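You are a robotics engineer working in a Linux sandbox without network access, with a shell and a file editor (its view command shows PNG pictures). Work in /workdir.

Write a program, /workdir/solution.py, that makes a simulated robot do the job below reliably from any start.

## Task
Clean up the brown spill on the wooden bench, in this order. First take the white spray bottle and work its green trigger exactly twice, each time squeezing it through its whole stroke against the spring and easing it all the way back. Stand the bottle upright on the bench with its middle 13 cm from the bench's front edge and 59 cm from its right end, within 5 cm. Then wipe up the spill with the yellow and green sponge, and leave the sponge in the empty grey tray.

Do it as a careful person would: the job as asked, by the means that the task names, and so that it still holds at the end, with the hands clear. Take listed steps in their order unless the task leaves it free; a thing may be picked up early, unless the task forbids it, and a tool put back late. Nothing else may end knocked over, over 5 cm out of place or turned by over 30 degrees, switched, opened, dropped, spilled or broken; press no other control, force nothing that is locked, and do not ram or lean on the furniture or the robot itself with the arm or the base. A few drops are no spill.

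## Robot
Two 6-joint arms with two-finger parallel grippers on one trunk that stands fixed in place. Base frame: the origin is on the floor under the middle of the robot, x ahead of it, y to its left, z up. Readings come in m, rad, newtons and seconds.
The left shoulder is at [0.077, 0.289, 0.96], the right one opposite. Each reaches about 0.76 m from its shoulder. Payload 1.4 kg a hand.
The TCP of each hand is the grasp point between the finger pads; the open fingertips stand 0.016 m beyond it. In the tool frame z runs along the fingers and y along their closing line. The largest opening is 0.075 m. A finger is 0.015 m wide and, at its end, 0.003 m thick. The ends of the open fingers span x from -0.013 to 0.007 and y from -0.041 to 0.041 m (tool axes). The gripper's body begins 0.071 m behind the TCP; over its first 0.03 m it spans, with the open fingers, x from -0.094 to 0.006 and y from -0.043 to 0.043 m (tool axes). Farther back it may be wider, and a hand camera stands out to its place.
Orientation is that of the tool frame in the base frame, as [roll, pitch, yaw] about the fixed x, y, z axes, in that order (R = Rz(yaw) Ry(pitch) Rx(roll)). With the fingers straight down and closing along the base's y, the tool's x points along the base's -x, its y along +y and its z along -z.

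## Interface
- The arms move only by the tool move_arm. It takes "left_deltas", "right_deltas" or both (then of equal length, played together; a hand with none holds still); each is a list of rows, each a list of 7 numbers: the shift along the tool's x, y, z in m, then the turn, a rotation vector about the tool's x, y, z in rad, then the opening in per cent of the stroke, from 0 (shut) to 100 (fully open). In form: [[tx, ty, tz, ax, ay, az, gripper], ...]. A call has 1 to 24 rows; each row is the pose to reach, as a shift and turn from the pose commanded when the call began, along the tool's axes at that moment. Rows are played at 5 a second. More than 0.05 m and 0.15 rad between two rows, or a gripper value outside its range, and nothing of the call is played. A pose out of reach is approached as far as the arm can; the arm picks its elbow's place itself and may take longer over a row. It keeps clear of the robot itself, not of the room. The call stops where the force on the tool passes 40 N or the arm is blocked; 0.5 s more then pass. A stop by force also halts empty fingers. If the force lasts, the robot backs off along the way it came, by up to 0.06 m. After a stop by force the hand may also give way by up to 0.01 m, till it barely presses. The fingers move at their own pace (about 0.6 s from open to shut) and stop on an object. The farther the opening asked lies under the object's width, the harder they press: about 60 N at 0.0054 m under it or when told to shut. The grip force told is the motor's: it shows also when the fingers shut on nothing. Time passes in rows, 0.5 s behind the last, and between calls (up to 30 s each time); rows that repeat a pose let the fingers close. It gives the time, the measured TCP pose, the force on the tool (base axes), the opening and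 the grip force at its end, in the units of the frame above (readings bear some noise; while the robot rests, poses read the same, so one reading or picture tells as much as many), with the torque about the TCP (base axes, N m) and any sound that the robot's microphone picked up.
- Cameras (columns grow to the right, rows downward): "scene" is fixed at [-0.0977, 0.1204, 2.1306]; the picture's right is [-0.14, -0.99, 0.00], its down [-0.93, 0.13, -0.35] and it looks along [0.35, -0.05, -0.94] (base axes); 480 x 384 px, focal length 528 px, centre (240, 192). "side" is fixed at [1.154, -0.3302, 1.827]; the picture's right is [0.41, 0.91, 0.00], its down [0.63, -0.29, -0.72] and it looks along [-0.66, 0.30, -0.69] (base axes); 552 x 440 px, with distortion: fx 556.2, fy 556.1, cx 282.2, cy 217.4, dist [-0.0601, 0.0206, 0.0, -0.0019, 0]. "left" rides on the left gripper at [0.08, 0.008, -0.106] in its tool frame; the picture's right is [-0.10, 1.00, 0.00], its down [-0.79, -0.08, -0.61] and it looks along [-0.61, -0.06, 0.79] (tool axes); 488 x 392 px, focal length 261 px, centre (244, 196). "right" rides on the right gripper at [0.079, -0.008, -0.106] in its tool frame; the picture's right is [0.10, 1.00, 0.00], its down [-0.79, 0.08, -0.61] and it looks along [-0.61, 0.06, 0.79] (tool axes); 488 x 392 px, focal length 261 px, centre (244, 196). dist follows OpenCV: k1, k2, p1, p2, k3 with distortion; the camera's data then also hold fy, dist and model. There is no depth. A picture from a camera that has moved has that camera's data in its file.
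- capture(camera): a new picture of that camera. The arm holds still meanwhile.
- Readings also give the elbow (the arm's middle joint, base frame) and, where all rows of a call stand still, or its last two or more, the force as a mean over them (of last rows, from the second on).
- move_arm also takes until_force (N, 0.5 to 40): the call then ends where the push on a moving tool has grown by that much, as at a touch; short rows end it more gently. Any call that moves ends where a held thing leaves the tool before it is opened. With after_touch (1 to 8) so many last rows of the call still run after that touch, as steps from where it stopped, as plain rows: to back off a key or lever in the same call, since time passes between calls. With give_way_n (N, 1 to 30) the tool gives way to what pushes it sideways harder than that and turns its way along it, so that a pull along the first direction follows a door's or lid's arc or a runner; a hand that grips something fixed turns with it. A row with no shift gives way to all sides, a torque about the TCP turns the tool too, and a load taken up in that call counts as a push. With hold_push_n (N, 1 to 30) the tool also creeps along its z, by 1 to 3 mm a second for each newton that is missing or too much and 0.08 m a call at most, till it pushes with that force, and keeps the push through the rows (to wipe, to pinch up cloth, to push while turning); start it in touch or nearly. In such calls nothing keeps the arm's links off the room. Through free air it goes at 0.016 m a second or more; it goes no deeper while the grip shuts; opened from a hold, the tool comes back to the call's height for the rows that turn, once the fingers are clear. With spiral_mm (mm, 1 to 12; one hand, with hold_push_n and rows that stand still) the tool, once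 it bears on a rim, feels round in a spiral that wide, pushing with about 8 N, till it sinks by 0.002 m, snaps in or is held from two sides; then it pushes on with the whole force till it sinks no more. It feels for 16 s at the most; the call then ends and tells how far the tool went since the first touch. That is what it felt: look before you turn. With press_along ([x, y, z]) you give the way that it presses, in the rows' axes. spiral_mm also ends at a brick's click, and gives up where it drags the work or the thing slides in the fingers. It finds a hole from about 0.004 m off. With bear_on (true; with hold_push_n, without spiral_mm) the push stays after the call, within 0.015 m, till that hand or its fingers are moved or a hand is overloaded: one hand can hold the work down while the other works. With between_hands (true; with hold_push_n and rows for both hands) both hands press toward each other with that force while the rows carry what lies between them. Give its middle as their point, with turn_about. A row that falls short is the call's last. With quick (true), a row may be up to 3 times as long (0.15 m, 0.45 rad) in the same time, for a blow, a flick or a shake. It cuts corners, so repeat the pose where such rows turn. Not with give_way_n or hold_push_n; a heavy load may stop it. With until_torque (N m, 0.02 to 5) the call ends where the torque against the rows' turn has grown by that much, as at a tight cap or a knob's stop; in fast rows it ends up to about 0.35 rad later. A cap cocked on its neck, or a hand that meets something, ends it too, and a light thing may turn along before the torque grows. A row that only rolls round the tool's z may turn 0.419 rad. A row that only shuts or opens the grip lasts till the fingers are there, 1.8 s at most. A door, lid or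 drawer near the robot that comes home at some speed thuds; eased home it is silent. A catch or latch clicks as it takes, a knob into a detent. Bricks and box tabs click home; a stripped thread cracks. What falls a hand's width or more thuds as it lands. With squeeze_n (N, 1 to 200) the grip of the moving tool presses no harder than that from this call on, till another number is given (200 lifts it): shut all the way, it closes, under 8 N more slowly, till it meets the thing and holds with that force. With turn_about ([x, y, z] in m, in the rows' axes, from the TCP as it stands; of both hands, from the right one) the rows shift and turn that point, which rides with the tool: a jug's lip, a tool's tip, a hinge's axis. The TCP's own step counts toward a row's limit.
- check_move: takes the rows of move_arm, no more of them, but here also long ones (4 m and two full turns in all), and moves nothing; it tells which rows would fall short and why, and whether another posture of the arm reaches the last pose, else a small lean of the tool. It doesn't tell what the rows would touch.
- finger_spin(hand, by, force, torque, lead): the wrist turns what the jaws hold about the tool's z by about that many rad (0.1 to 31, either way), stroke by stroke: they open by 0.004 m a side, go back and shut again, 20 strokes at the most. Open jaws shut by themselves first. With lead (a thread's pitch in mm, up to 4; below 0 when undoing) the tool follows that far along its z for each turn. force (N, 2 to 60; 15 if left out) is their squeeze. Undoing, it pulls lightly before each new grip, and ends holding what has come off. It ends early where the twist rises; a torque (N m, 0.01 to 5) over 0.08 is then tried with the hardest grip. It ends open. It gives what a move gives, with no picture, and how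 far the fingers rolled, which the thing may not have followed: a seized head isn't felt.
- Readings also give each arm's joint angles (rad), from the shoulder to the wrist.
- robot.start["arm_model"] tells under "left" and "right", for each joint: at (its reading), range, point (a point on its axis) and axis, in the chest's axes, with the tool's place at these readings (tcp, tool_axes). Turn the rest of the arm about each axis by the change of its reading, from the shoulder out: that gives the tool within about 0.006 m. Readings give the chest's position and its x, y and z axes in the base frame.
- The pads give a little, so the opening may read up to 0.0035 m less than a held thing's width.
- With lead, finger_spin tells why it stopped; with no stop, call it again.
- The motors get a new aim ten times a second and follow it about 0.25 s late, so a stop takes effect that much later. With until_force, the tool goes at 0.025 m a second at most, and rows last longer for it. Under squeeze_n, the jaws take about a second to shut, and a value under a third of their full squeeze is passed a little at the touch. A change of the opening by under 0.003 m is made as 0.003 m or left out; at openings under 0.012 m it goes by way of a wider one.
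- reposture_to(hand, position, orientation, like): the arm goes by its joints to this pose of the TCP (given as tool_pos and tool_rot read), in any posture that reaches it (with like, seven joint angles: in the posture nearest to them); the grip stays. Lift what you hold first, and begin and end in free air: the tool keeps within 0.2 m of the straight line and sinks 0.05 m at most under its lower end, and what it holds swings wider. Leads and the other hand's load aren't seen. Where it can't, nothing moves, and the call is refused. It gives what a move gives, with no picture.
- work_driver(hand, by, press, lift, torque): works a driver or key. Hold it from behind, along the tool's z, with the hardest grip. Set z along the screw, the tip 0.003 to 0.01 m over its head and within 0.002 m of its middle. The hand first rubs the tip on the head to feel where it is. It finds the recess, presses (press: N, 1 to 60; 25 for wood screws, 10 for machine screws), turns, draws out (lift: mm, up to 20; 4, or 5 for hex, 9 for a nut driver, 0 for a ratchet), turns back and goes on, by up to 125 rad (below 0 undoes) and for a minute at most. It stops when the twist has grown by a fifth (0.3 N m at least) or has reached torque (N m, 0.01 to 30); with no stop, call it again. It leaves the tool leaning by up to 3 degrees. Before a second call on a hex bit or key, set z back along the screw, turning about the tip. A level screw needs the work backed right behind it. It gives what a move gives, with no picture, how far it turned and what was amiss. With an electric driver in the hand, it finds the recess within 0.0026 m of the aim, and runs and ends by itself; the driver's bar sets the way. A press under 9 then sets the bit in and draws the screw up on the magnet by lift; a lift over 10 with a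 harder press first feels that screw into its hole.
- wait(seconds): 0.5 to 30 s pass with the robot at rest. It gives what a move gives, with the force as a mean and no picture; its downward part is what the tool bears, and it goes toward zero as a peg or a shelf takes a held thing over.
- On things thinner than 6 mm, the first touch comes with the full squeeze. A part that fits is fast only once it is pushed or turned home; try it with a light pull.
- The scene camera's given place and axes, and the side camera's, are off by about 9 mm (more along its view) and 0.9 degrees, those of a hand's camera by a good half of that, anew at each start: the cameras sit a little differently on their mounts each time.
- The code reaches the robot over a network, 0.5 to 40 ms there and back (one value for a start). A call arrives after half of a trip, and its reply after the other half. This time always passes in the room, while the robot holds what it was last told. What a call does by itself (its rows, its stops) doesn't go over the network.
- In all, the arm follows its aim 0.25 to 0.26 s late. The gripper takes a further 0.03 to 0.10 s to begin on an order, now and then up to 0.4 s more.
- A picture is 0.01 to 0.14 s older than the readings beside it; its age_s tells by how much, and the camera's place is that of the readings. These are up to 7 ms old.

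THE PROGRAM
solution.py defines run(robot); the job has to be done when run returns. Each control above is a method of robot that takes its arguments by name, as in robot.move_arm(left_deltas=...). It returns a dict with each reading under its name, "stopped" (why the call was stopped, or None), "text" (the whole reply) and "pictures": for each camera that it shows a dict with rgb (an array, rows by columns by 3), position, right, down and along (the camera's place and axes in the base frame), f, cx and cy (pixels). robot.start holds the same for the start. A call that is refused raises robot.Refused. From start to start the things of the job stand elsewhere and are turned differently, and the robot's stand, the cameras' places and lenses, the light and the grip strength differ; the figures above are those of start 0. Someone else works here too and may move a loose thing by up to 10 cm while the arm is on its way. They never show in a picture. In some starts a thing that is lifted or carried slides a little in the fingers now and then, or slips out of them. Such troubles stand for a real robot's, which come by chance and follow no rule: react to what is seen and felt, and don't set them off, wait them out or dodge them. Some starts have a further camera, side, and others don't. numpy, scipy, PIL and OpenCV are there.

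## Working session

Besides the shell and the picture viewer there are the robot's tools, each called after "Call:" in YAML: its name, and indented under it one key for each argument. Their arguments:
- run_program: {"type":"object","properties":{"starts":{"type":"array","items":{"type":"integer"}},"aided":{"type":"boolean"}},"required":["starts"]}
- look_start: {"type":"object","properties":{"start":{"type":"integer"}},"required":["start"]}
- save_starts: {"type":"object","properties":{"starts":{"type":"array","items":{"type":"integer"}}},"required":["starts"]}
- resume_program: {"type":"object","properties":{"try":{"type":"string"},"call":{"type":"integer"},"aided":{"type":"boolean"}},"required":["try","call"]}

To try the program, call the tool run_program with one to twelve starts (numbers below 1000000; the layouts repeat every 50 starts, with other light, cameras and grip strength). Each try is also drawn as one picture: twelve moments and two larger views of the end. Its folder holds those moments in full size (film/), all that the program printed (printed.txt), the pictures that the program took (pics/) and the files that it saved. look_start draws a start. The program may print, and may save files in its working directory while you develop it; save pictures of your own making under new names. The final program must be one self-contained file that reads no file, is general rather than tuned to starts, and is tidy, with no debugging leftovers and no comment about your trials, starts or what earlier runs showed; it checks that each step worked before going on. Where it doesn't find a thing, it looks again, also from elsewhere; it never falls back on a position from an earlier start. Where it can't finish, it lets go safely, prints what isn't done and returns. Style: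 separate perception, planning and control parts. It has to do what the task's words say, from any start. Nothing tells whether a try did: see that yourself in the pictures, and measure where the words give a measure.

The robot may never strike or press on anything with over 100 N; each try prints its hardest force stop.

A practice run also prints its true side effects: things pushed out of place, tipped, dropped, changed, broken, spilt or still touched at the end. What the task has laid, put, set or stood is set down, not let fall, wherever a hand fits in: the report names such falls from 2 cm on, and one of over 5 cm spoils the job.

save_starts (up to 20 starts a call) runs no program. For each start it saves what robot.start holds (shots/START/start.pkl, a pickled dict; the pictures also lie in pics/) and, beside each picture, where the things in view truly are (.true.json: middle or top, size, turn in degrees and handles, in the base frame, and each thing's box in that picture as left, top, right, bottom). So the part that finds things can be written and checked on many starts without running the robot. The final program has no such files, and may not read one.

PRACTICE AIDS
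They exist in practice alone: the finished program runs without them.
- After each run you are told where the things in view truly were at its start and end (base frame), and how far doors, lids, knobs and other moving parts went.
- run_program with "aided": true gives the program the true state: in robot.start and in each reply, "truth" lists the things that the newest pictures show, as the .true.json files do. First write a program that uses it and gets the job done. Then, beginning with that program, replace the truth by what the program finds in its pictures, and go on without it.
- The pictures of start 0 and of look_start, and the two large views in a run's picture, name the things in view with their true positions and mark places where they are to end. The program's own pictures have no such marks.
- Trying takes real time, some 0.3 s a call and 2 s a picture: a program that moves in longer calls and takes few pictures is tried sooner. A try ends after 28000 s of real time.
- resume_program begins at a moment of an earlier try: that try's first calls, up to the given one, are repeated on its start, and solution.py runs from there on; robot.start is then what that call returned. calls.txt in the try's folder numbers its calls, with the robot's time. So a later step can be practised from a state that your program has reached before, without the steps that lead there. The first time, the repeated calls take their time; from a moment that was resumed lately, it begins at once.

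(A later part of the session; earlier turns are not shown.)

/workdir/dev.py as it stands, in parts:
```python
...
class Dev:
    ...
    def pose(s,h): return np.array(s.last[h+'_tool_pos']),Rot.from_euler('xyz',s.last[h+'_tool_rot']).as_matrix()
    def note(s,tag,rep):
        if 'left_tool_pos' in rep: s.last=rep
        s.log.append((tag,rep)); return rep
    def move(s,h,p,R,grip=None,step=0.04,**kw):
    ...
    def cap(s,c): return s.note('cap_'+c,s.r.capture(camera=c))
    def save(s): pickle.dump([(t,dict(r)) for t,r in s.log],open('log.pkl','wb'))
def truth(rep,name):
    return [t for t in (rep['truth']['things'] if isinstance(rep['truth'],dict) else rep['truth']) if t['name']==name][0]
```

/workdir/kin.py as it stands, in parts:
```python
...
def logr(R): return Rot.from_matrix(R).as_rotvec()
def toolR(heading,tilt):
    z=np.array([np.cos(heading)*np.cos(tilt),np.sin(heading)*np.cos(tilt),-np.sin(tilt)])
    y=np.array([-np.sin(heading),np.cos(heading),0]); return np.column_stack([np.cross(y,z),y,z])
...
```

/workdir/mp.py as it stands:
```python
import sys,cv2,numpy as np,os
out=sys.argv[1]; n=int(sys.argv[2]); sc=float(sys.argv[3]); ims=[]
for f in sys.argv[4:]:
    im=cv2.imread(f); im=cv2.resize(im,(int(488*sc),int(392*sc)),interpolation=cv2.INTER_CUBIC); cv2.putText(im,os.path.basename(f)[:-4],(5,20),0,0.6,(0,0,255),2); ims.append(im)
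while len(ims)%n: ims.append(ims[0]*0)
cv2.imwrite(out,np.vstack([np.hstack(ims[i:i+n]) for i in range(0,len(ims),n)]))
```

View /workdir/v/a.png

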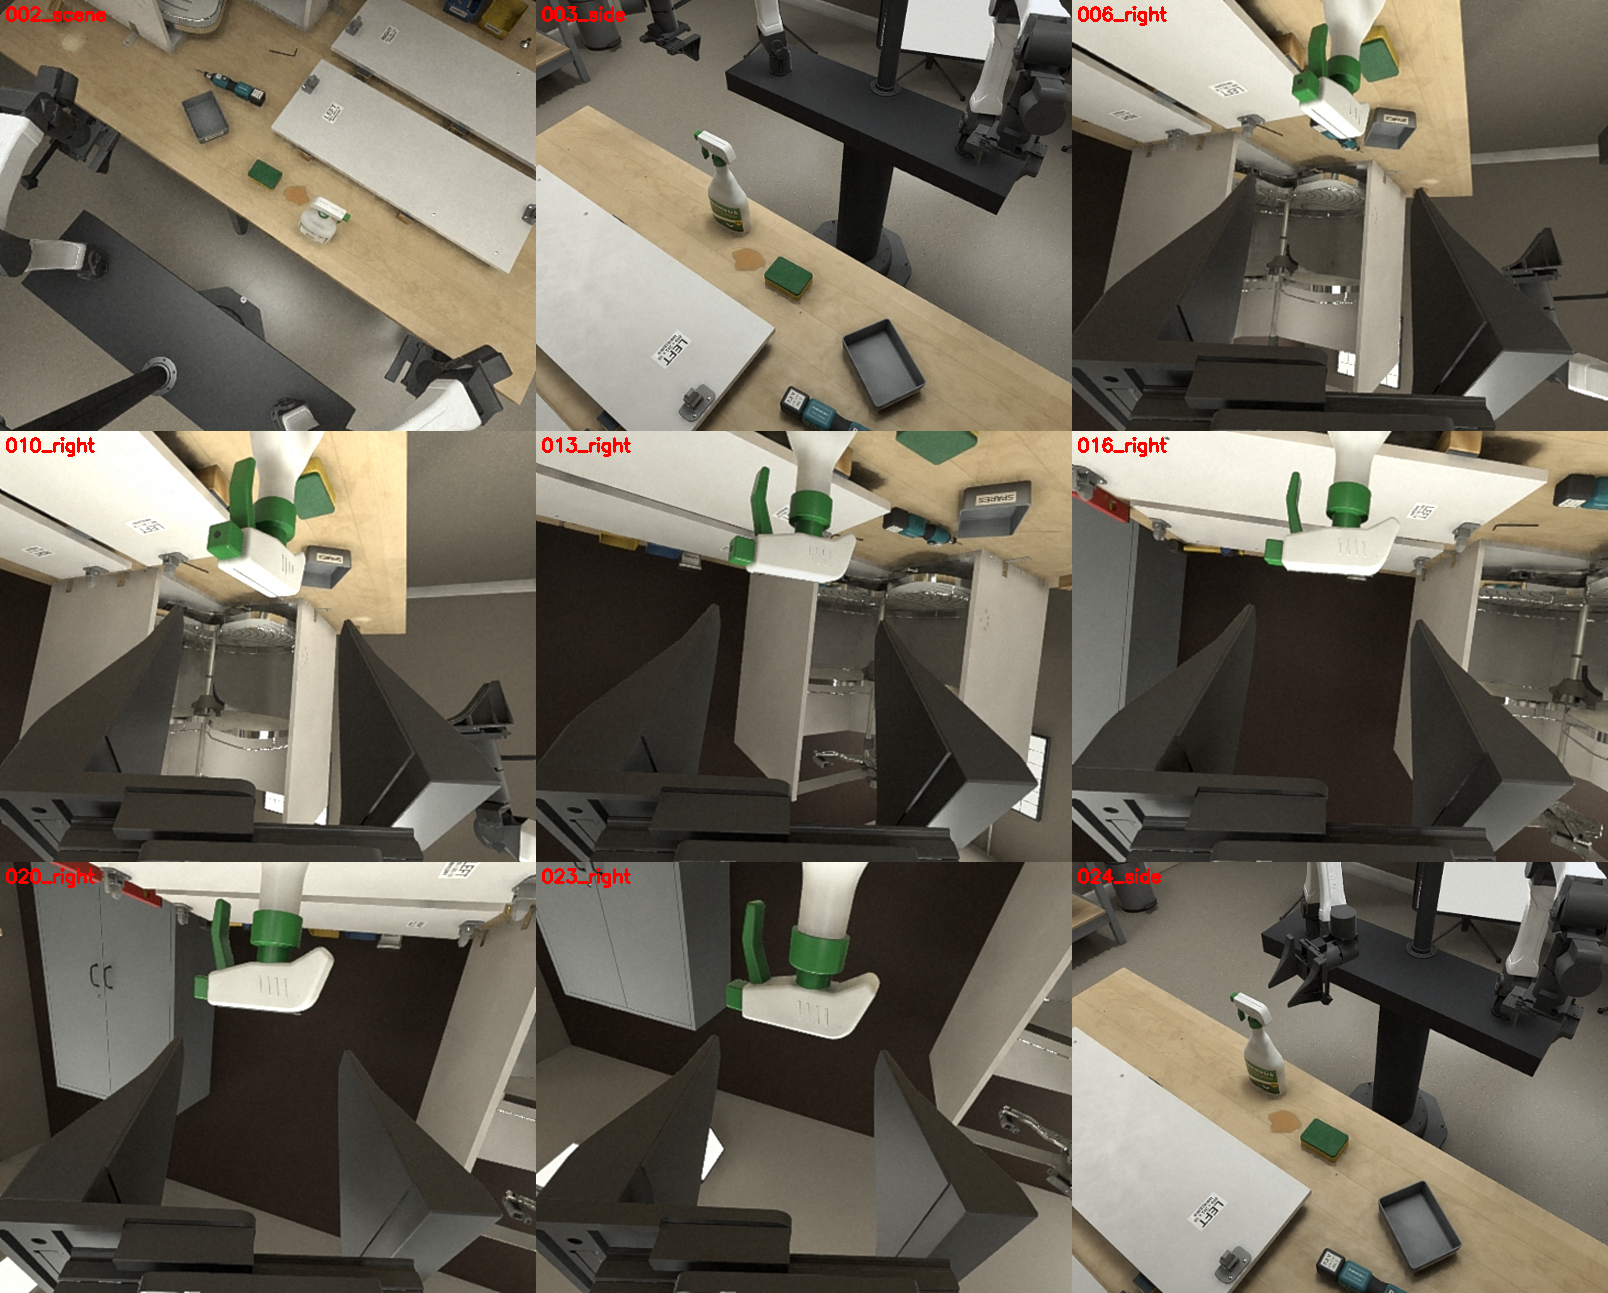

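```bash
cd /workdir; cat > ov.py <<'E'
import pickle,cv2,numpy as np
from kin import *
L=pickle.load(open('runs/004_start6/log.pkl','rb'))
def proj(p,P):
    R=np.array([p['right'],p['down'],p['along']]); c=(np.atleast_2d(P)-p['position'])@R.T
    return np.c_[p['f']*c[:,0]/c[:,2]+p['cx'],p['f']*c[:,1]/c[:,2]+p['cy']]
ims=[]
for t,r in L:
    if t=='cap_right':
        p=r['pictures']['right']
        for th in r['truth']:
            if 'box' in th: print(th['name'],th['box'],end='; ')
        print()
        b=np.array([0.507,-0.115,0.72]); n=-np.array([np.cos(np.radians(93)),np.sin(np.radians(93)),0])
        u,v=np.meshgrid(np.arange(-0.08,0.08,0.00025),np.arange(0.31,0.15,-0.00025))
        P=b+u[...,None]*n+v[...,None]*np.array([0,0,1.])
        q=proj(p,P.reshape(-1,3)).reshape(*u.shape,2).astype(np.float32)
        im=cv2.remap(p['rgb'][:,:,::-1].copy(),q[...,0]-0.5,q[...,1]-0.5,cv2.INTER_CUBIC)
        for k in range(0,640,40):
            c=(0,0,255) if k in(160,320) else (255,128,0)
            im[k,::4]=c; im[::4,k]=c
        ims.append(im)
cv2.imwrite('v/a.png',np.vstack([np.hstack(ims[:3]),np.hstack(ims[3:])]))
E
python3 ov.py
```

```text
(no output)
```

View /workdir/v/a.png

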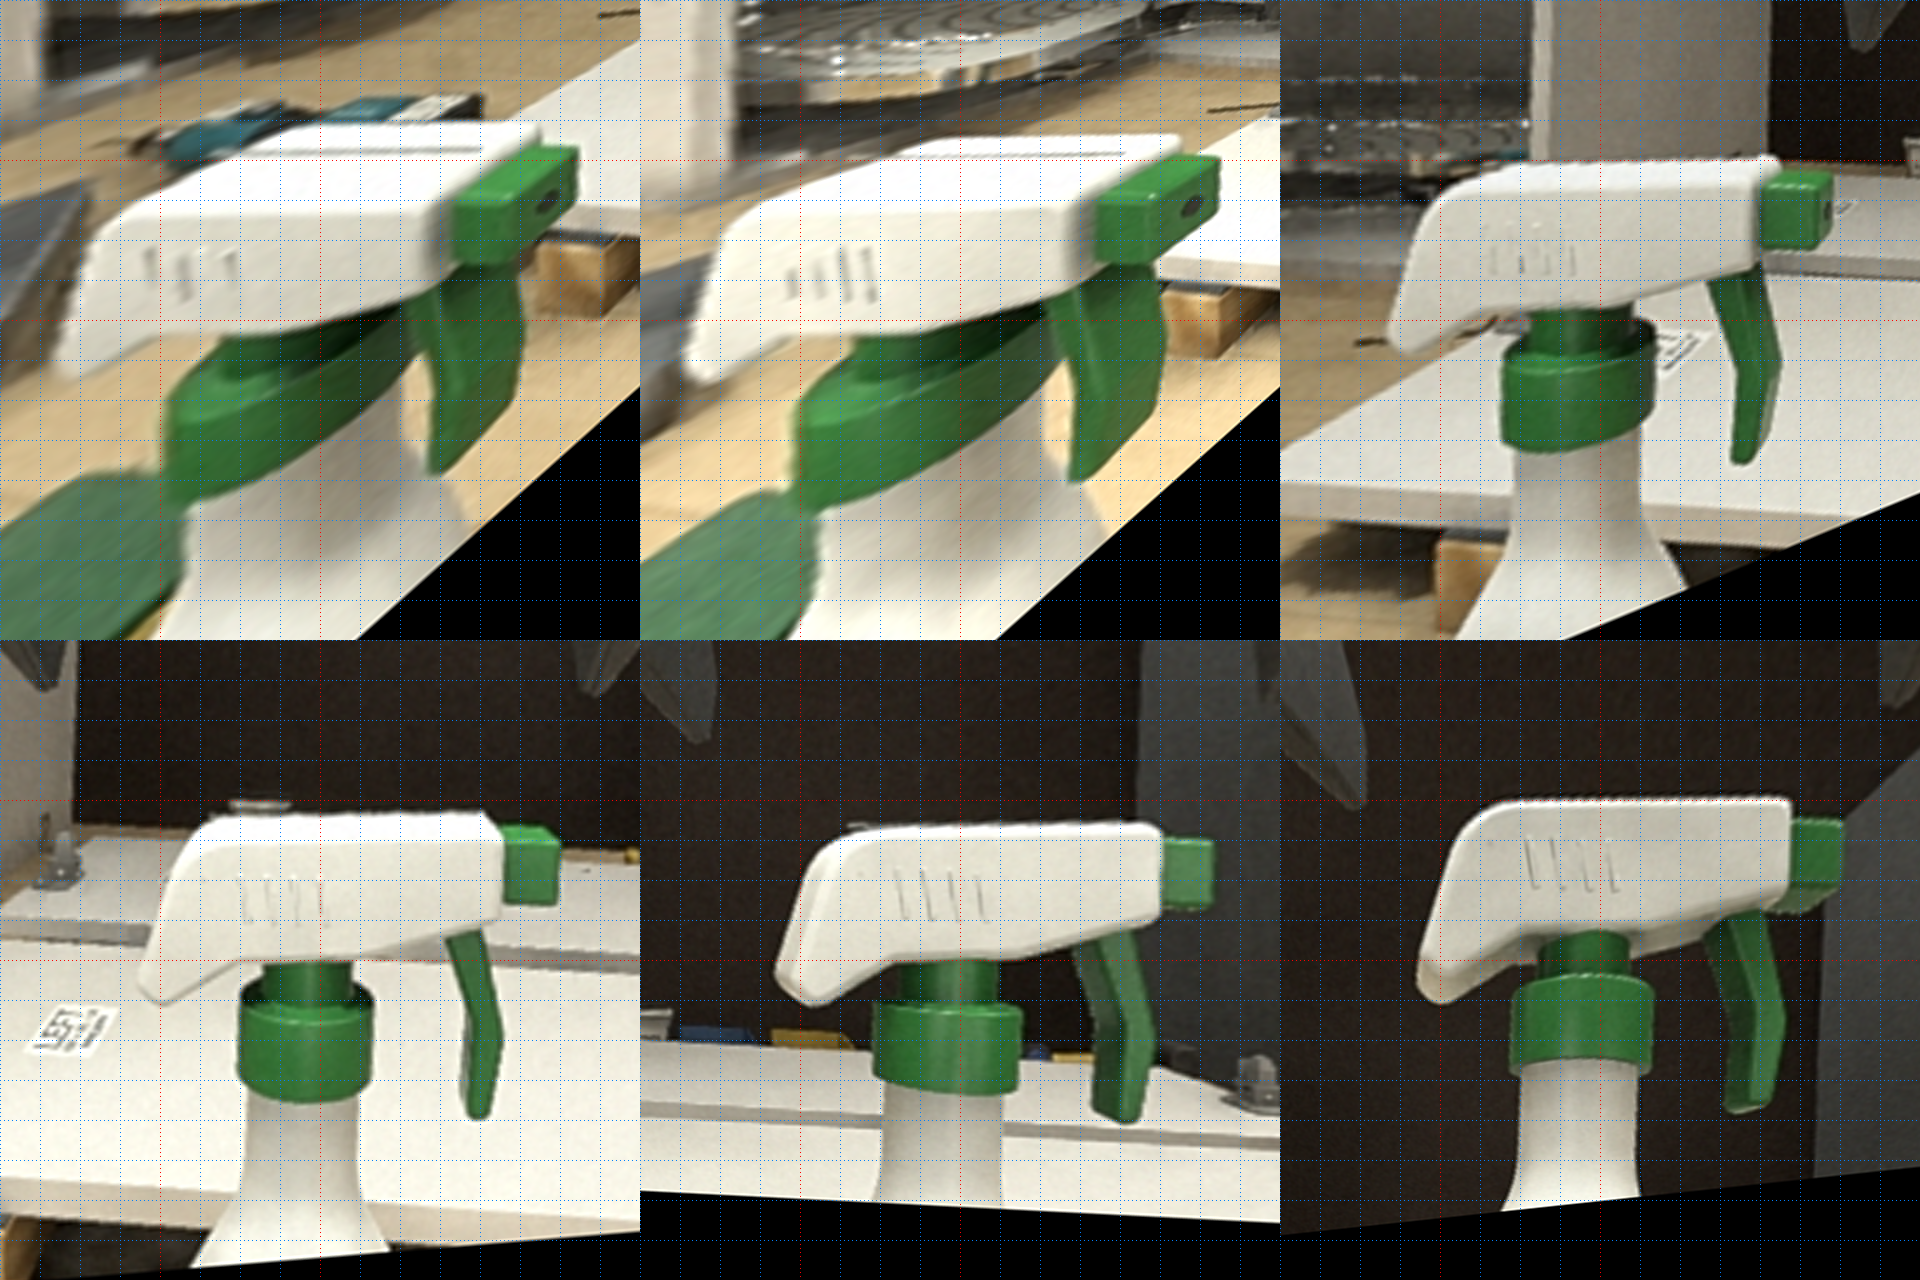

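```bash
cd /workdir; cat > e2.py <<'E'
def run(robot):
    d=Dev(robot); r=np.radians
    t=truth(robot.start,'spray bottle'); b=np.array(t['centre']); n=r(t['yaw'])+np.pi; n=(n+np.pi)%(2*np.pi)-np.pi
    be=truth(robot.start,'bench front strip')['top']
    U=lambda a: np.array([np.cos(a),np.sin(a),0])
    b=b-0.006*U(n); b[2]=0.72
    d.cap('left'); d.cap('right')
    d.move('left',[0.27,0.30,1.02],toolR(0,r(80)))
    p,R=d.pose('right'); d.move('right',[p[0],p[1],1.05],toolR(0,r(60)))
    R=toolR(n,r(40)); g=b+[0,0,0.256]-0.005*U(n)
    d.move('right',g-0.12*R[:,2],R); d.move('right',g-0.12*R[:,2],R); d.cap('right')
    d.move('right',g-0.06*R[:,2],R); d.move('right',g-0.06*R[:,2],R); d.cap('right')
    d.move('right',g,R,step=0.01); d.move('right',g,R); d.cap('right')
    d.move('right',*d.pose('right'),grip=0); print(d.last['text']); d.cap('right')
    d.move('right',g+[0,0,0.04],R,step=0.01); print(d.last['text']); print(truth(d.cap('scene'),'spray bottle'))
    n=r(75); b=np.array([be[0]-0.02,be[1]-0.2,0.75])
    R=toolR(n,r(40)); g=b+[0,0,0.256]-0.005*U(n)
    d.move('right',g,R,step=0.02); d.move('right',g,R); rep=d.cap('scene'); print(truth(rep,'spray bottle'))
    RL=toolR(n-np.pi/2,r(0)); q=b+[0,0,0.205]+0.016*U(n)
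    d.move('left',q-0.12*RL[:,2],RL); d.move('left',q-0.12*RL[:,2],RL); d.cap('left')
    for k in (0.07,0.045):
        d.move('left',q-k*RL[:,2],RL,step=0.01); d.move('left',q-k*RL[:,2],RL); d.cap('left')
    print(robot.check_move(left_deltas=[[0,0,z,0,0,0,100] for z in(0.02,0.03,0.045,0.055,0.065)])['text'])
    d.cap('side'); d.cap('scene'); d.cap('right')
    d.save()
E
cat kin.py dev.py e2.py > solution.py
```

```text
(no output)
```

Call:
run_program:
  starts: [8,4]
  aided: true

```text
start 8: the program ran to its end; ended at 24 s after 33 calls; force stops 0; side effects: spray is still touched; sponge was laid on the spill, not wiped over it; picture: runs/005_start8/film.png
truly, at the start (base frame, m): spray bottle trigger middle [0.502, -0.129, 0.945], turned to -0.0 degrees (shut 0.0, open 20.0); spray bottle middle [0.493, -0.165, 0.855], turned -106.0 degrees; bench front strip top [0.45, 0.05, 0.72], turned -90.0 degrees; sponge middle [0.515, 0.137, 0.736]; fittings tray middle [0.43, 0.35, 0.742], turned 33.0 degrees
truly, at the end (base frame, m): spray bottle trigger middle [0.441, -0.113, 0.968], turned to -0.0 degrees (shut 0.0, open 20.0); spray bottle middle [0.423, -0.149, 0.879], turned -107.0 degrees; bench front strip top [0.45, 0.05, 0.72], turned -90.0 degrees; sponge middle [0.515, 0.137, 0.736]; fittings tray middle [0.43, 0.35, 0.742], turned 33.0 degrees; left door panel middle [0.746, -0.225, 0.78], turned 1.0 degrees; padded batten middle [0.75, -0.315, 0.743], turned -89.0 degrees
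truly, parts that move: spray bottle trigger turns from 0 (shut) to 20 (open) degrees: -0 at the start, -0 to -0 on the way, -0 at the end
0.0, 1.826, 1.349, 1.576, 0.005]
left_elbow: [0.027, 0.3, 1.2189]
right_tool_pos: [0.4958, -0.1761, 0.977]
right_tool_rot: [-3.086, 0.873, -1.808]
right_force: [2.2, -0.4, 3.3]
right_mean force: [0.15, -0.78, 1.42]
right_wrist_torque: [-0.14, -0.16, 0.02]
right_gripper_width: 0.0239
right_finger_force: 53.4
right_joint angles: [0.073, 0.401, 0.0, 1.482, 0.84, 0.78, -1.058]
right_elbow: [0.1829, -0.2911, 1.203]
right joints allow a turn about the tool's z of: [3.142, -0.873]
chest position: [-0.0, -0.0001, 0.9599]
chest axes: [[1.0, 0.0, 0.0], [0.0, 1.0, 0.0], [0.0, 0.0, 1.0]]
right err mm [-10.8  -6.2 -34.5] deg [-2.8  5.8 -0.5] F [-8.0, 0.8, -11.3] w 0.0239 53.1 None []
t: 13.8
left_tool_pos: [0.2718, 0.3004, 1.0209]
left_tool_rot: [3.138, 0.166, -3.138]
left_force: [1.9, -0.1, 0.9]
left_wrist_torque: [0.05, 0.0, 0.05]
left_gripper_width: 0.075
left_finger_force: 0.0
left_joint angles: [0.0, -0.201, 0.0, 1.827, 1.349, 1.576, 0.005]
left_elbow: [0.027, 0.3, 1.2189]
right_tool_pos: [0.4792, -0.1818, 0.9815]
right_tool_rot: [3.021, 0.794, -1.949]
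right_force: [-8.0, 0.8, -11.3]
right_wrist_torque: [0.1, -0.27, 0.07]
right_gripper_width: 0.0239
right_finger_force: 53.1
right_joint angles: [0.075, 0.445, 0.0, 1.36, 1.054, 0.812, -1.054]
right_elbow: [0.193, -0.2901, 1.198]
right joints allow a turn about the tool's z of: [3.142, -0.873]
chest position: [0.0001, -0.0001, 0.9599]
chest axes: [[1.0, 0.0, -0.0001], [0.0, 1.0, 0.0], [0.0001, 0.0, 1.0]]
{'name': 'spray bottle', 'centre': [0.464, -0.175, 0.861], 'size': [0.111, 0.058, 0.27], 'yaw': -108.0, 'tilt': 10, 'foot_top_z': [0.719, 1.003]}
right err mm [ 2.1 -6.3 -6.5] deg [-1.6  1.7 -1.2] F [2.5, -1.1, -7.7] w 0.0239 52.8 None []
right err mm [-0.6 -2.6 -2.5] deg [-0.9  0.2 -0.6] F [9.6, 0.0, -4.2] w 0.0239 52.9 None []
{'name': 'spray bottle', 'centre': [0.424, -0.149, 0.879], 'size': [0.111, 0.058, 0.27], 'yaw': -107.0, 'tilt': 4, 'foot_top_z': [0.741, 1.017]}
left err mm [-0.7  1.7  1.3] deg [-0.2 -0.1 -0.4] F [-1.0, 5.9, 1.8] w 0.075 0.1 None []
left err mm [ 0.1 -0.5 -0.3] deg [-0.  -0.2  0.1] F [-0.1, 4.5, 1.3] w 0.075 0.1 None []
left err mm [-3.3 -0.3  3.8] deg [-0.2 -0.5  0.3] F [-2.4, 3.7, 1.8] w 0.075 0.0 None []
left err mm [-0.2 -0.5 -1. ] deg [ 0.4 -0.1  0.1] F [-1.0, 3.4, 1.0] w 0.075 0.1 None []
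left err mm [-0.7  0.7  0.2] deg [-0.3  0.3 -0.2] F [-3.5, 6.4, 2.5] w 0.075 0.0 None []
left err mm [-0.1  0.3 -1.2] deg [ 0.1  0.2 -0.1] F [-2.4, 3.6, 2.1] w 0.075 0.1 None []
every row is in reach

start 4: the program ran to its end; ended at 23 s after 33 calls; force stops 0; side effects: spray is still touched; sponge was laid on the spill, not wiped over it; picture: runs/005_start4/film.png
truly, at the start (base frame, m): spray bottle trigger middle [0.586, -0.101, 0.945], turned to -0.0 degrees (shut 0.0, open 20.0); spray bottle middle [0.554, -0.12, 0.855], turned -150.0 degrees; bench front strip top [0.5, 0.1, 0.72], turned -90.0 degrees; sponge middle [0.412, 0.192, 0.736]; fittings tray middle [0.538, 0.422, 0.742], turned -73.0 degrees
truly, at the end (base frame, m): spray bottle trigger middle [0.492, -0.064, 0.974], turned to -0.0 degrees (shut 0.0, open 20.0); spray bottle middle [0.478, -0.097, 0.883], turned -106.0 degrees; bench front strip top [0.5, 0.1, 0.72], turned -90.0 degrees; sponge middle [0.412, 0.192, 0.736]; fittings tray middle [0.538, 0.422, 0.742], turned -73.0 degrees; left door panel middle [0.796, -0.175, 0.78], turned 1.0 degrees; padded batten middle [0.8, -0.265, 0.743], turned -89.0 degrees; padded batten middle [0.8, 0.095, 0.743], turned -91.0 degrees
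truly, parts that move: spray bottle trigger turns from 0 (shut) to 20 (open) degrees: -0 at the start, -0 to -0 on the way, -0 at the end
201, 0.0, 1.827, 1.34, 1.58, 0.009]
left_elbow: [0.027, 0.3, 1.219]
right_tool_pos: [0.5453, -0.1248, 0.9767]
right_tool_rot: [3.135, 0.873, -2.627]
right_force: [-2.7, -0.4, 0.6]
right_mean force: [-1.96, -1.03, -0.12]
right_wrist_torque: [-0.13, 0.08, 0.02]
right_gripper_width: 0.0238
right_finger_force: 54.8
right_joint angles: [0.304, 0.363, 0.0, 1.613, 0.304, 1.403, -0.136]
right_elbow: [0.168, -0.266, 1.2071]
right joints allow a turn about the tool's z of: [2.269, -1.92]
chest position: [0.0001, 0.0, 0.9598]
chest axes: [[1.0, 0.0, 0.0], [0.0, 1.0, 0.0], [0.0, 0.0, 1.0]]
right err mm [-17.3  -6.6 -35.1] deg [-2.3  6.5 -0.5] F [-3.1, -0.4, -6.7] w 0.0238 54.5 None []
t: 12.7
left_tool_pos: [0.2738, 0.3003, 1.0206]
left_tool_rot: [3.135, 0.174, -3.138]
left_force: [2.6, -0.9, 0.8]
left_wrist_torque: [0.02, -0.06, 0.06]
left_gripper_width: 0.075
left_finger_force: 0.0
left_joint angles: [0.005, -0.201, 0.0, 1.827, 1.34, 1.58, 0.009]
left_elbow: [0.027, 0.3, 1.219]
right_tool_pos: [0.5272, -0.1321, 0.9809]
right_tool_rot: [3.112, 0.754, -2.649]
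right_force: [-3.1, -0.4, -6.7]
right_wrist_torque: [0.0, -0.09, 0.0]
right_gripper_width: 0.0238
right_finger_force: 54.5
right_joint angles: [0.305, 0.368, 0.0, 1.52, 0.511, 1.414, -0.138]
right_elbow: [0.1701, -0.2649, 1.2062]
right joints allow a turn about the tool's z of: [2.269, -1.92]
chest position: [0.0002, 0.0, 0.9598]
chest axes: [[1.0, 0.0, -0.0001], [0.0, 1.0, 0.0], [0.0001, 0.0, 1.0]]
{'name': 'spray bottle', 'centre': [0.524, -0.134, 0.859], 'size': [0.111, 0.058, 0.27], 'yaw': -152.0, 'tilt': 7, 'foot_top_z': [0.717, 1.0]}
right err mm [ 2.9 -4.2 -4. ] deg [-2.1 -0.9 -1.3] F [-9.5, 0.0, -11.6] w 0.0238 54.9 None []
right err mm [ 0.7 -1.9 -3. ] deg [-0.8 -0.1 -0.1] F [-0.4, 0.9, -7.4] w 0.0238 55.2 None []
{'name': 'spray bottle', 'centre': [0.477, -0.097, 0.883], 'size': [0.111, 0.058, 0.27], 'yaw': -106.0, 'tilt': 3, 'foot_top_z': [0.746, 1.019]}
left err mm [-3.6  2.7  2. ] deg [-0.2  0.3 -0.3] F [-1.1, 4.9, 4.1] w 0.075 0.0 None []
left err mm [-1.4 -0.9 -1. ] deg [-0.4 -0.1 -0. ] F [-1.0, 2.4, 1.9] w 0.075 0.0 None []
left err mm [-1.  -0.8  4.6] deg [-0.4 -0.7  0.2] F [-1.7, 2.9, 1.4] w 0.075 0.0 None []
left err mm [-0.3 -0.8 -1.1] deg [ 0.4  0.3 -0.1] F [-2.6, 2.3, -0.3] w 0.075 0.0 None []
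left err mm [-0.4 -0.9  0.9] deg [-0.1 -0.  -0. ] F [-2.6, 2.2, -0.4] w 0.075 0.0 None []
left err mm [ 0.2 -0.8  1.1] deg [ 0.   0.  -0.1] F [-2.7, 1.8, 0.9] w 0.075 0.1 None []
every row is in reach
```

```bash
cd /workdir; python3 mp.py v/a.png 4 1 $(ls runs/005_start8/pics/*.png | grep -v 000_ | tail -n +3)
```

```text
(no output)
```

View /workdir/v/a.png

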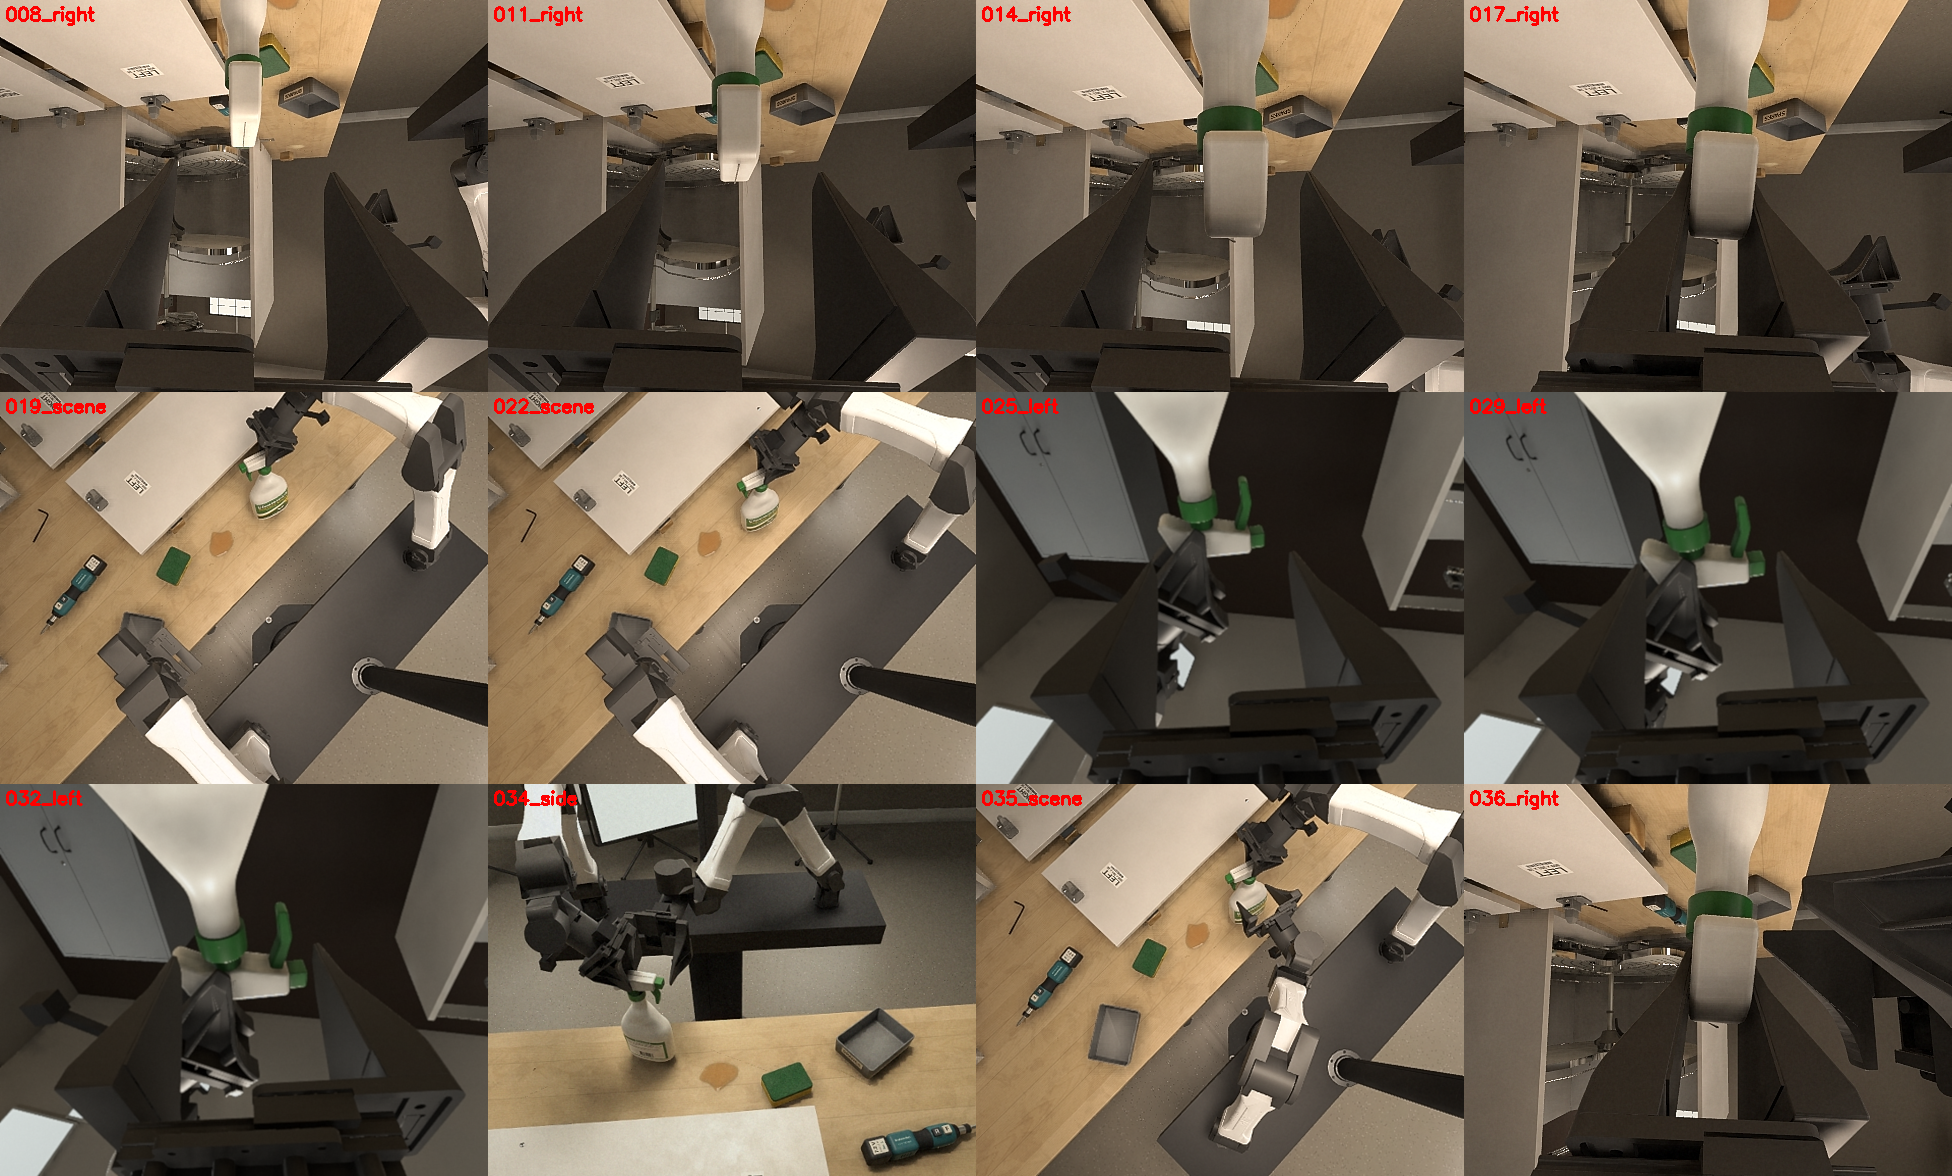

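```bash
cd /workdir; cat > e3.py <<'E'
def run(robot):
    d=Dev(robot); r=np.radians; rng=np.random.default_rng(0)
    cmd={h:d.pose(h) for h in('left','right')}; rec=[]
    def go(h,p,R,tag,grip=None,step=0.04):
        p0,R0=cmd[h]; dd=R0.T@(np.array(p)-p0); w=logr(R0.T@R)
        if grip is not None: d.grip[h]=grip
        n=int(max(1,np.ceil(np.linalg.norm(dd)/step),np.ceil(np.linalg.norm(w)/0.12)))
        rows=[[*map(float,dd*(i+1)/n),*map(float,w*(i+1)/n),d.grip[h]] for i in range(n)]
        rep=d.note('move',robot.move_arm(**{h+'_deltas':rows})); cmd[h]=(np.array(p),R)
        a=rep[h+'_joint angles']
        rep=d.note('wait',robot.wait(seconds=0.5))
        rec.append((tag,h,cmd[h],d.pose(h),rep[h+'_joint angles'],rep[h+'_force'],rep[h+'_wrist_torque'],a,rep.get(h+'_mean force')))
    t=truth(robot.start,'spray bottle'); b=np.array(t['centre']); n=r(t['yaw'])+np.pi; n=(n+np.pi)%(2*np.pi)-np.pi
    U=lambda a: np.array([np.cos(a),np.sin(a),0])
    b=b-0.006*U(n); b[2]=0.72
    for i in range(12):
        go('left',np.array([0.35,0.25,1.05])+rng.uniform(-0.04,0.04,3),toolR(rng.uniform(-0.8,0.3),rng.uniform(0.1,1.0)),'free')
    p,R=cmd['left']
    for k in [0,0,0,1,1,1,2,2,2]:
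        for s in (1,1,-1,-1):
            p=p+0.004*s*np.eye(3)[k]; go('left',p,R,'small')
    p,R=d.pose('right'); go('right',[p[0],p[1],1.05],toolR(0,r(60)),'free')
    R=toolR(n,r(40)); g=b+[0,0,0.256]-0.005*U(n)
    go('right',g-0.12*R[:,2],R,'free'); go('right',g,R,'free',step=0.02); go('right',g,R,'grip',grip=0)
    for i in range(10): go('right',g+[0,0,0.01*(i+1)],R,'lift')
    for i in range(14):
        go('right',np.array([0.48,-0.18,1.09])+rng.uniform(-0.03,0.03,3),toolR(rng.uniform(-0.5,1.4),r(40)),'load')
    pickle.dump((robot.start['arm_model'],rec),open('rec.pkl','wb'))
E
cat kin.py dev.py e3.py > solution.py
```

```text
(no output)
```

Call:
run_program:
  starts: [8,4,16]
  aided: true

```text
start 8: the program ran to its end; ended at 156 s after 152 calls; force stops 0; side effects: spray is still touched; sponge was laid on the spill, not wiped over it; picture: runs/006_start8/film.png
truly, at the start (base frame, m): spray bottle trigger middle [0.502, -0.129, 0.945], turned to -0.0 degrees (shut 0.0, open 20.0); spray bottle middle [0.493, -0.165, 0.855], turned -106.0 degrees; bench front strip top [0.45, 0.05, 0.72], turned -90.0 degrees; sponge middle [0.515, 0.137, 0.736]; fittings tray middle [0.43, 0.35, 0.742], turned 33.0 degrees
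truly, at the end (base frame, m): spray bottle trigger middle [0.522, -0.195, 1.022], turned to -0.0 degrees (shut 0.0, open 20.0); spray bottle middle [0.473, -0.213, 0.939], turned -155.0 degrees; bench front strip top [0.45, 0.05, 0.72], turned -90.0 degrees; sponge middle [0.515, 0.137, 0.736]; fittings tray middle [0.43, 0.35, 0.742], turned 33.0 degrees; left door panel middle [0.746, -0.225, 0.78], turned 1.0 degrees; padded batten middle [0.75, -0.315, 0.743], turned -89.0 degrees
truly, parts that move: spray bottle trigger turns from 0 (shut) to 20 (open) degrees: -0 at the start, -0 to -0 on the way, -0 at the end; screwdriver reverse button slides from 0 (shut) to 3 (open) mm: -0 at the start, -0 to -0 on the way, -0 at the end; screwdriver forward button slides from 0 (shut) to 3 (open) mm: -0 at the start, -0 to -0 on the way, -0 at the end

start 4: the program ran to its end; ended at 153 s after 152 calls; force stops 0; side effects: spray is still touched; sponge was laid on the spill, not wiped over it; picture: runs/006_start4/film.png
truly, at the start (base frame, m): spray bottle trigger middle [0.586, -0.101, 0.945], turned to -0.0 degrees (shut 0.0, open 20.0); spray bottle middle [0.554, -0.12, 0.855], turned -150.0 degrees; bench front strip top [0.5, 0.1, 0.72], turned -90.0 degrees; sponge middle [0.412, 0.192, 0.736]; fittings tray middle [0.538, 0.422, 0.742], turned -73.0 degrees
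truly, at the end (base frame, m): spray bottle trigger middle [0.519, -0.193, 1.015], turned to -0.0 degrees (shut 0.0, open 20.0); spray bottle middle [0.476, -0.208, 0.929], turned -155.0 degrees; bench front strip top [0.5, 0.1, 0.72], turned -90.0 degrees; sponge middle [0.412, 0.192, 0.736]; fittings tray middle [0.538, 0.422, 0.742], turned -73.0 degrees; left door panel middle [0.796, -0.175, 0.78], turned 1.0 degrees
truly, parts that move: spray bottle trigger turns from 0 (shut) to 20 (open) degrees: -0 at the start, -0 to -0 on the way, -0 at the end

start 16: the program ran to its end; ended at 154 s after 152 calls; force stops 0; side effects: spray is still touched; sponge was laid on the spill, not wiped over it; picture: runs/006_start16/film.png
truly, at the start (base frame, m): spray bottle trigger middle [0.52, -0.117, 0.945], turned to -0.0 degrees (shut 0.0, open 20.0); spray bottle middle [0.484, -0.126, 0.855], turned -167.0 degrees; bench front strip top [0.45, 0.05, 0.72], turned -90.0 degrees; sponge middle [0.401, 0.116, 0.736]; fittings tray middle [0.47, 0.378, 0.742], turned 144.0 degrees
truly, at the end (base frame, m): spray bottle trigger middle [0.52, -0.191, 1.03], turned to -0.0 degrees (shut 0.0, open 20.0); spray bottle middle [0.475, -0.212, 0.945], turned -152.0 degrees; bench front strip top [0.45, 0.05, 0.72], turned -90.0 degrees; sponge middle [0.401, 0.116, 0.736]; fittings tray middle [0.47, 0.378, 0.742], turned 144.0 degrees; left door panel middle [0.746, -0.225, 0.78], turned 1.0 degrees; padded batten middle [0.75, -0.315, 0.743], turned -89.0 degrees
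truly, parts that move: spray bottle trigger turns from 0 (shut) to 20 (open) degrees: -0 at the start, -0 to -0 on the way, -0 at the end; screwdriver reverse button slides from 0 (shut) to 3 (open) mm: -0 at the start, -0 to -0 on the way, -0 at the end; screwdriver forward button slides from 0 (shut) to 3 (open) mm: -0 at the start, -0 to -0 on the way, -0 at the end
```

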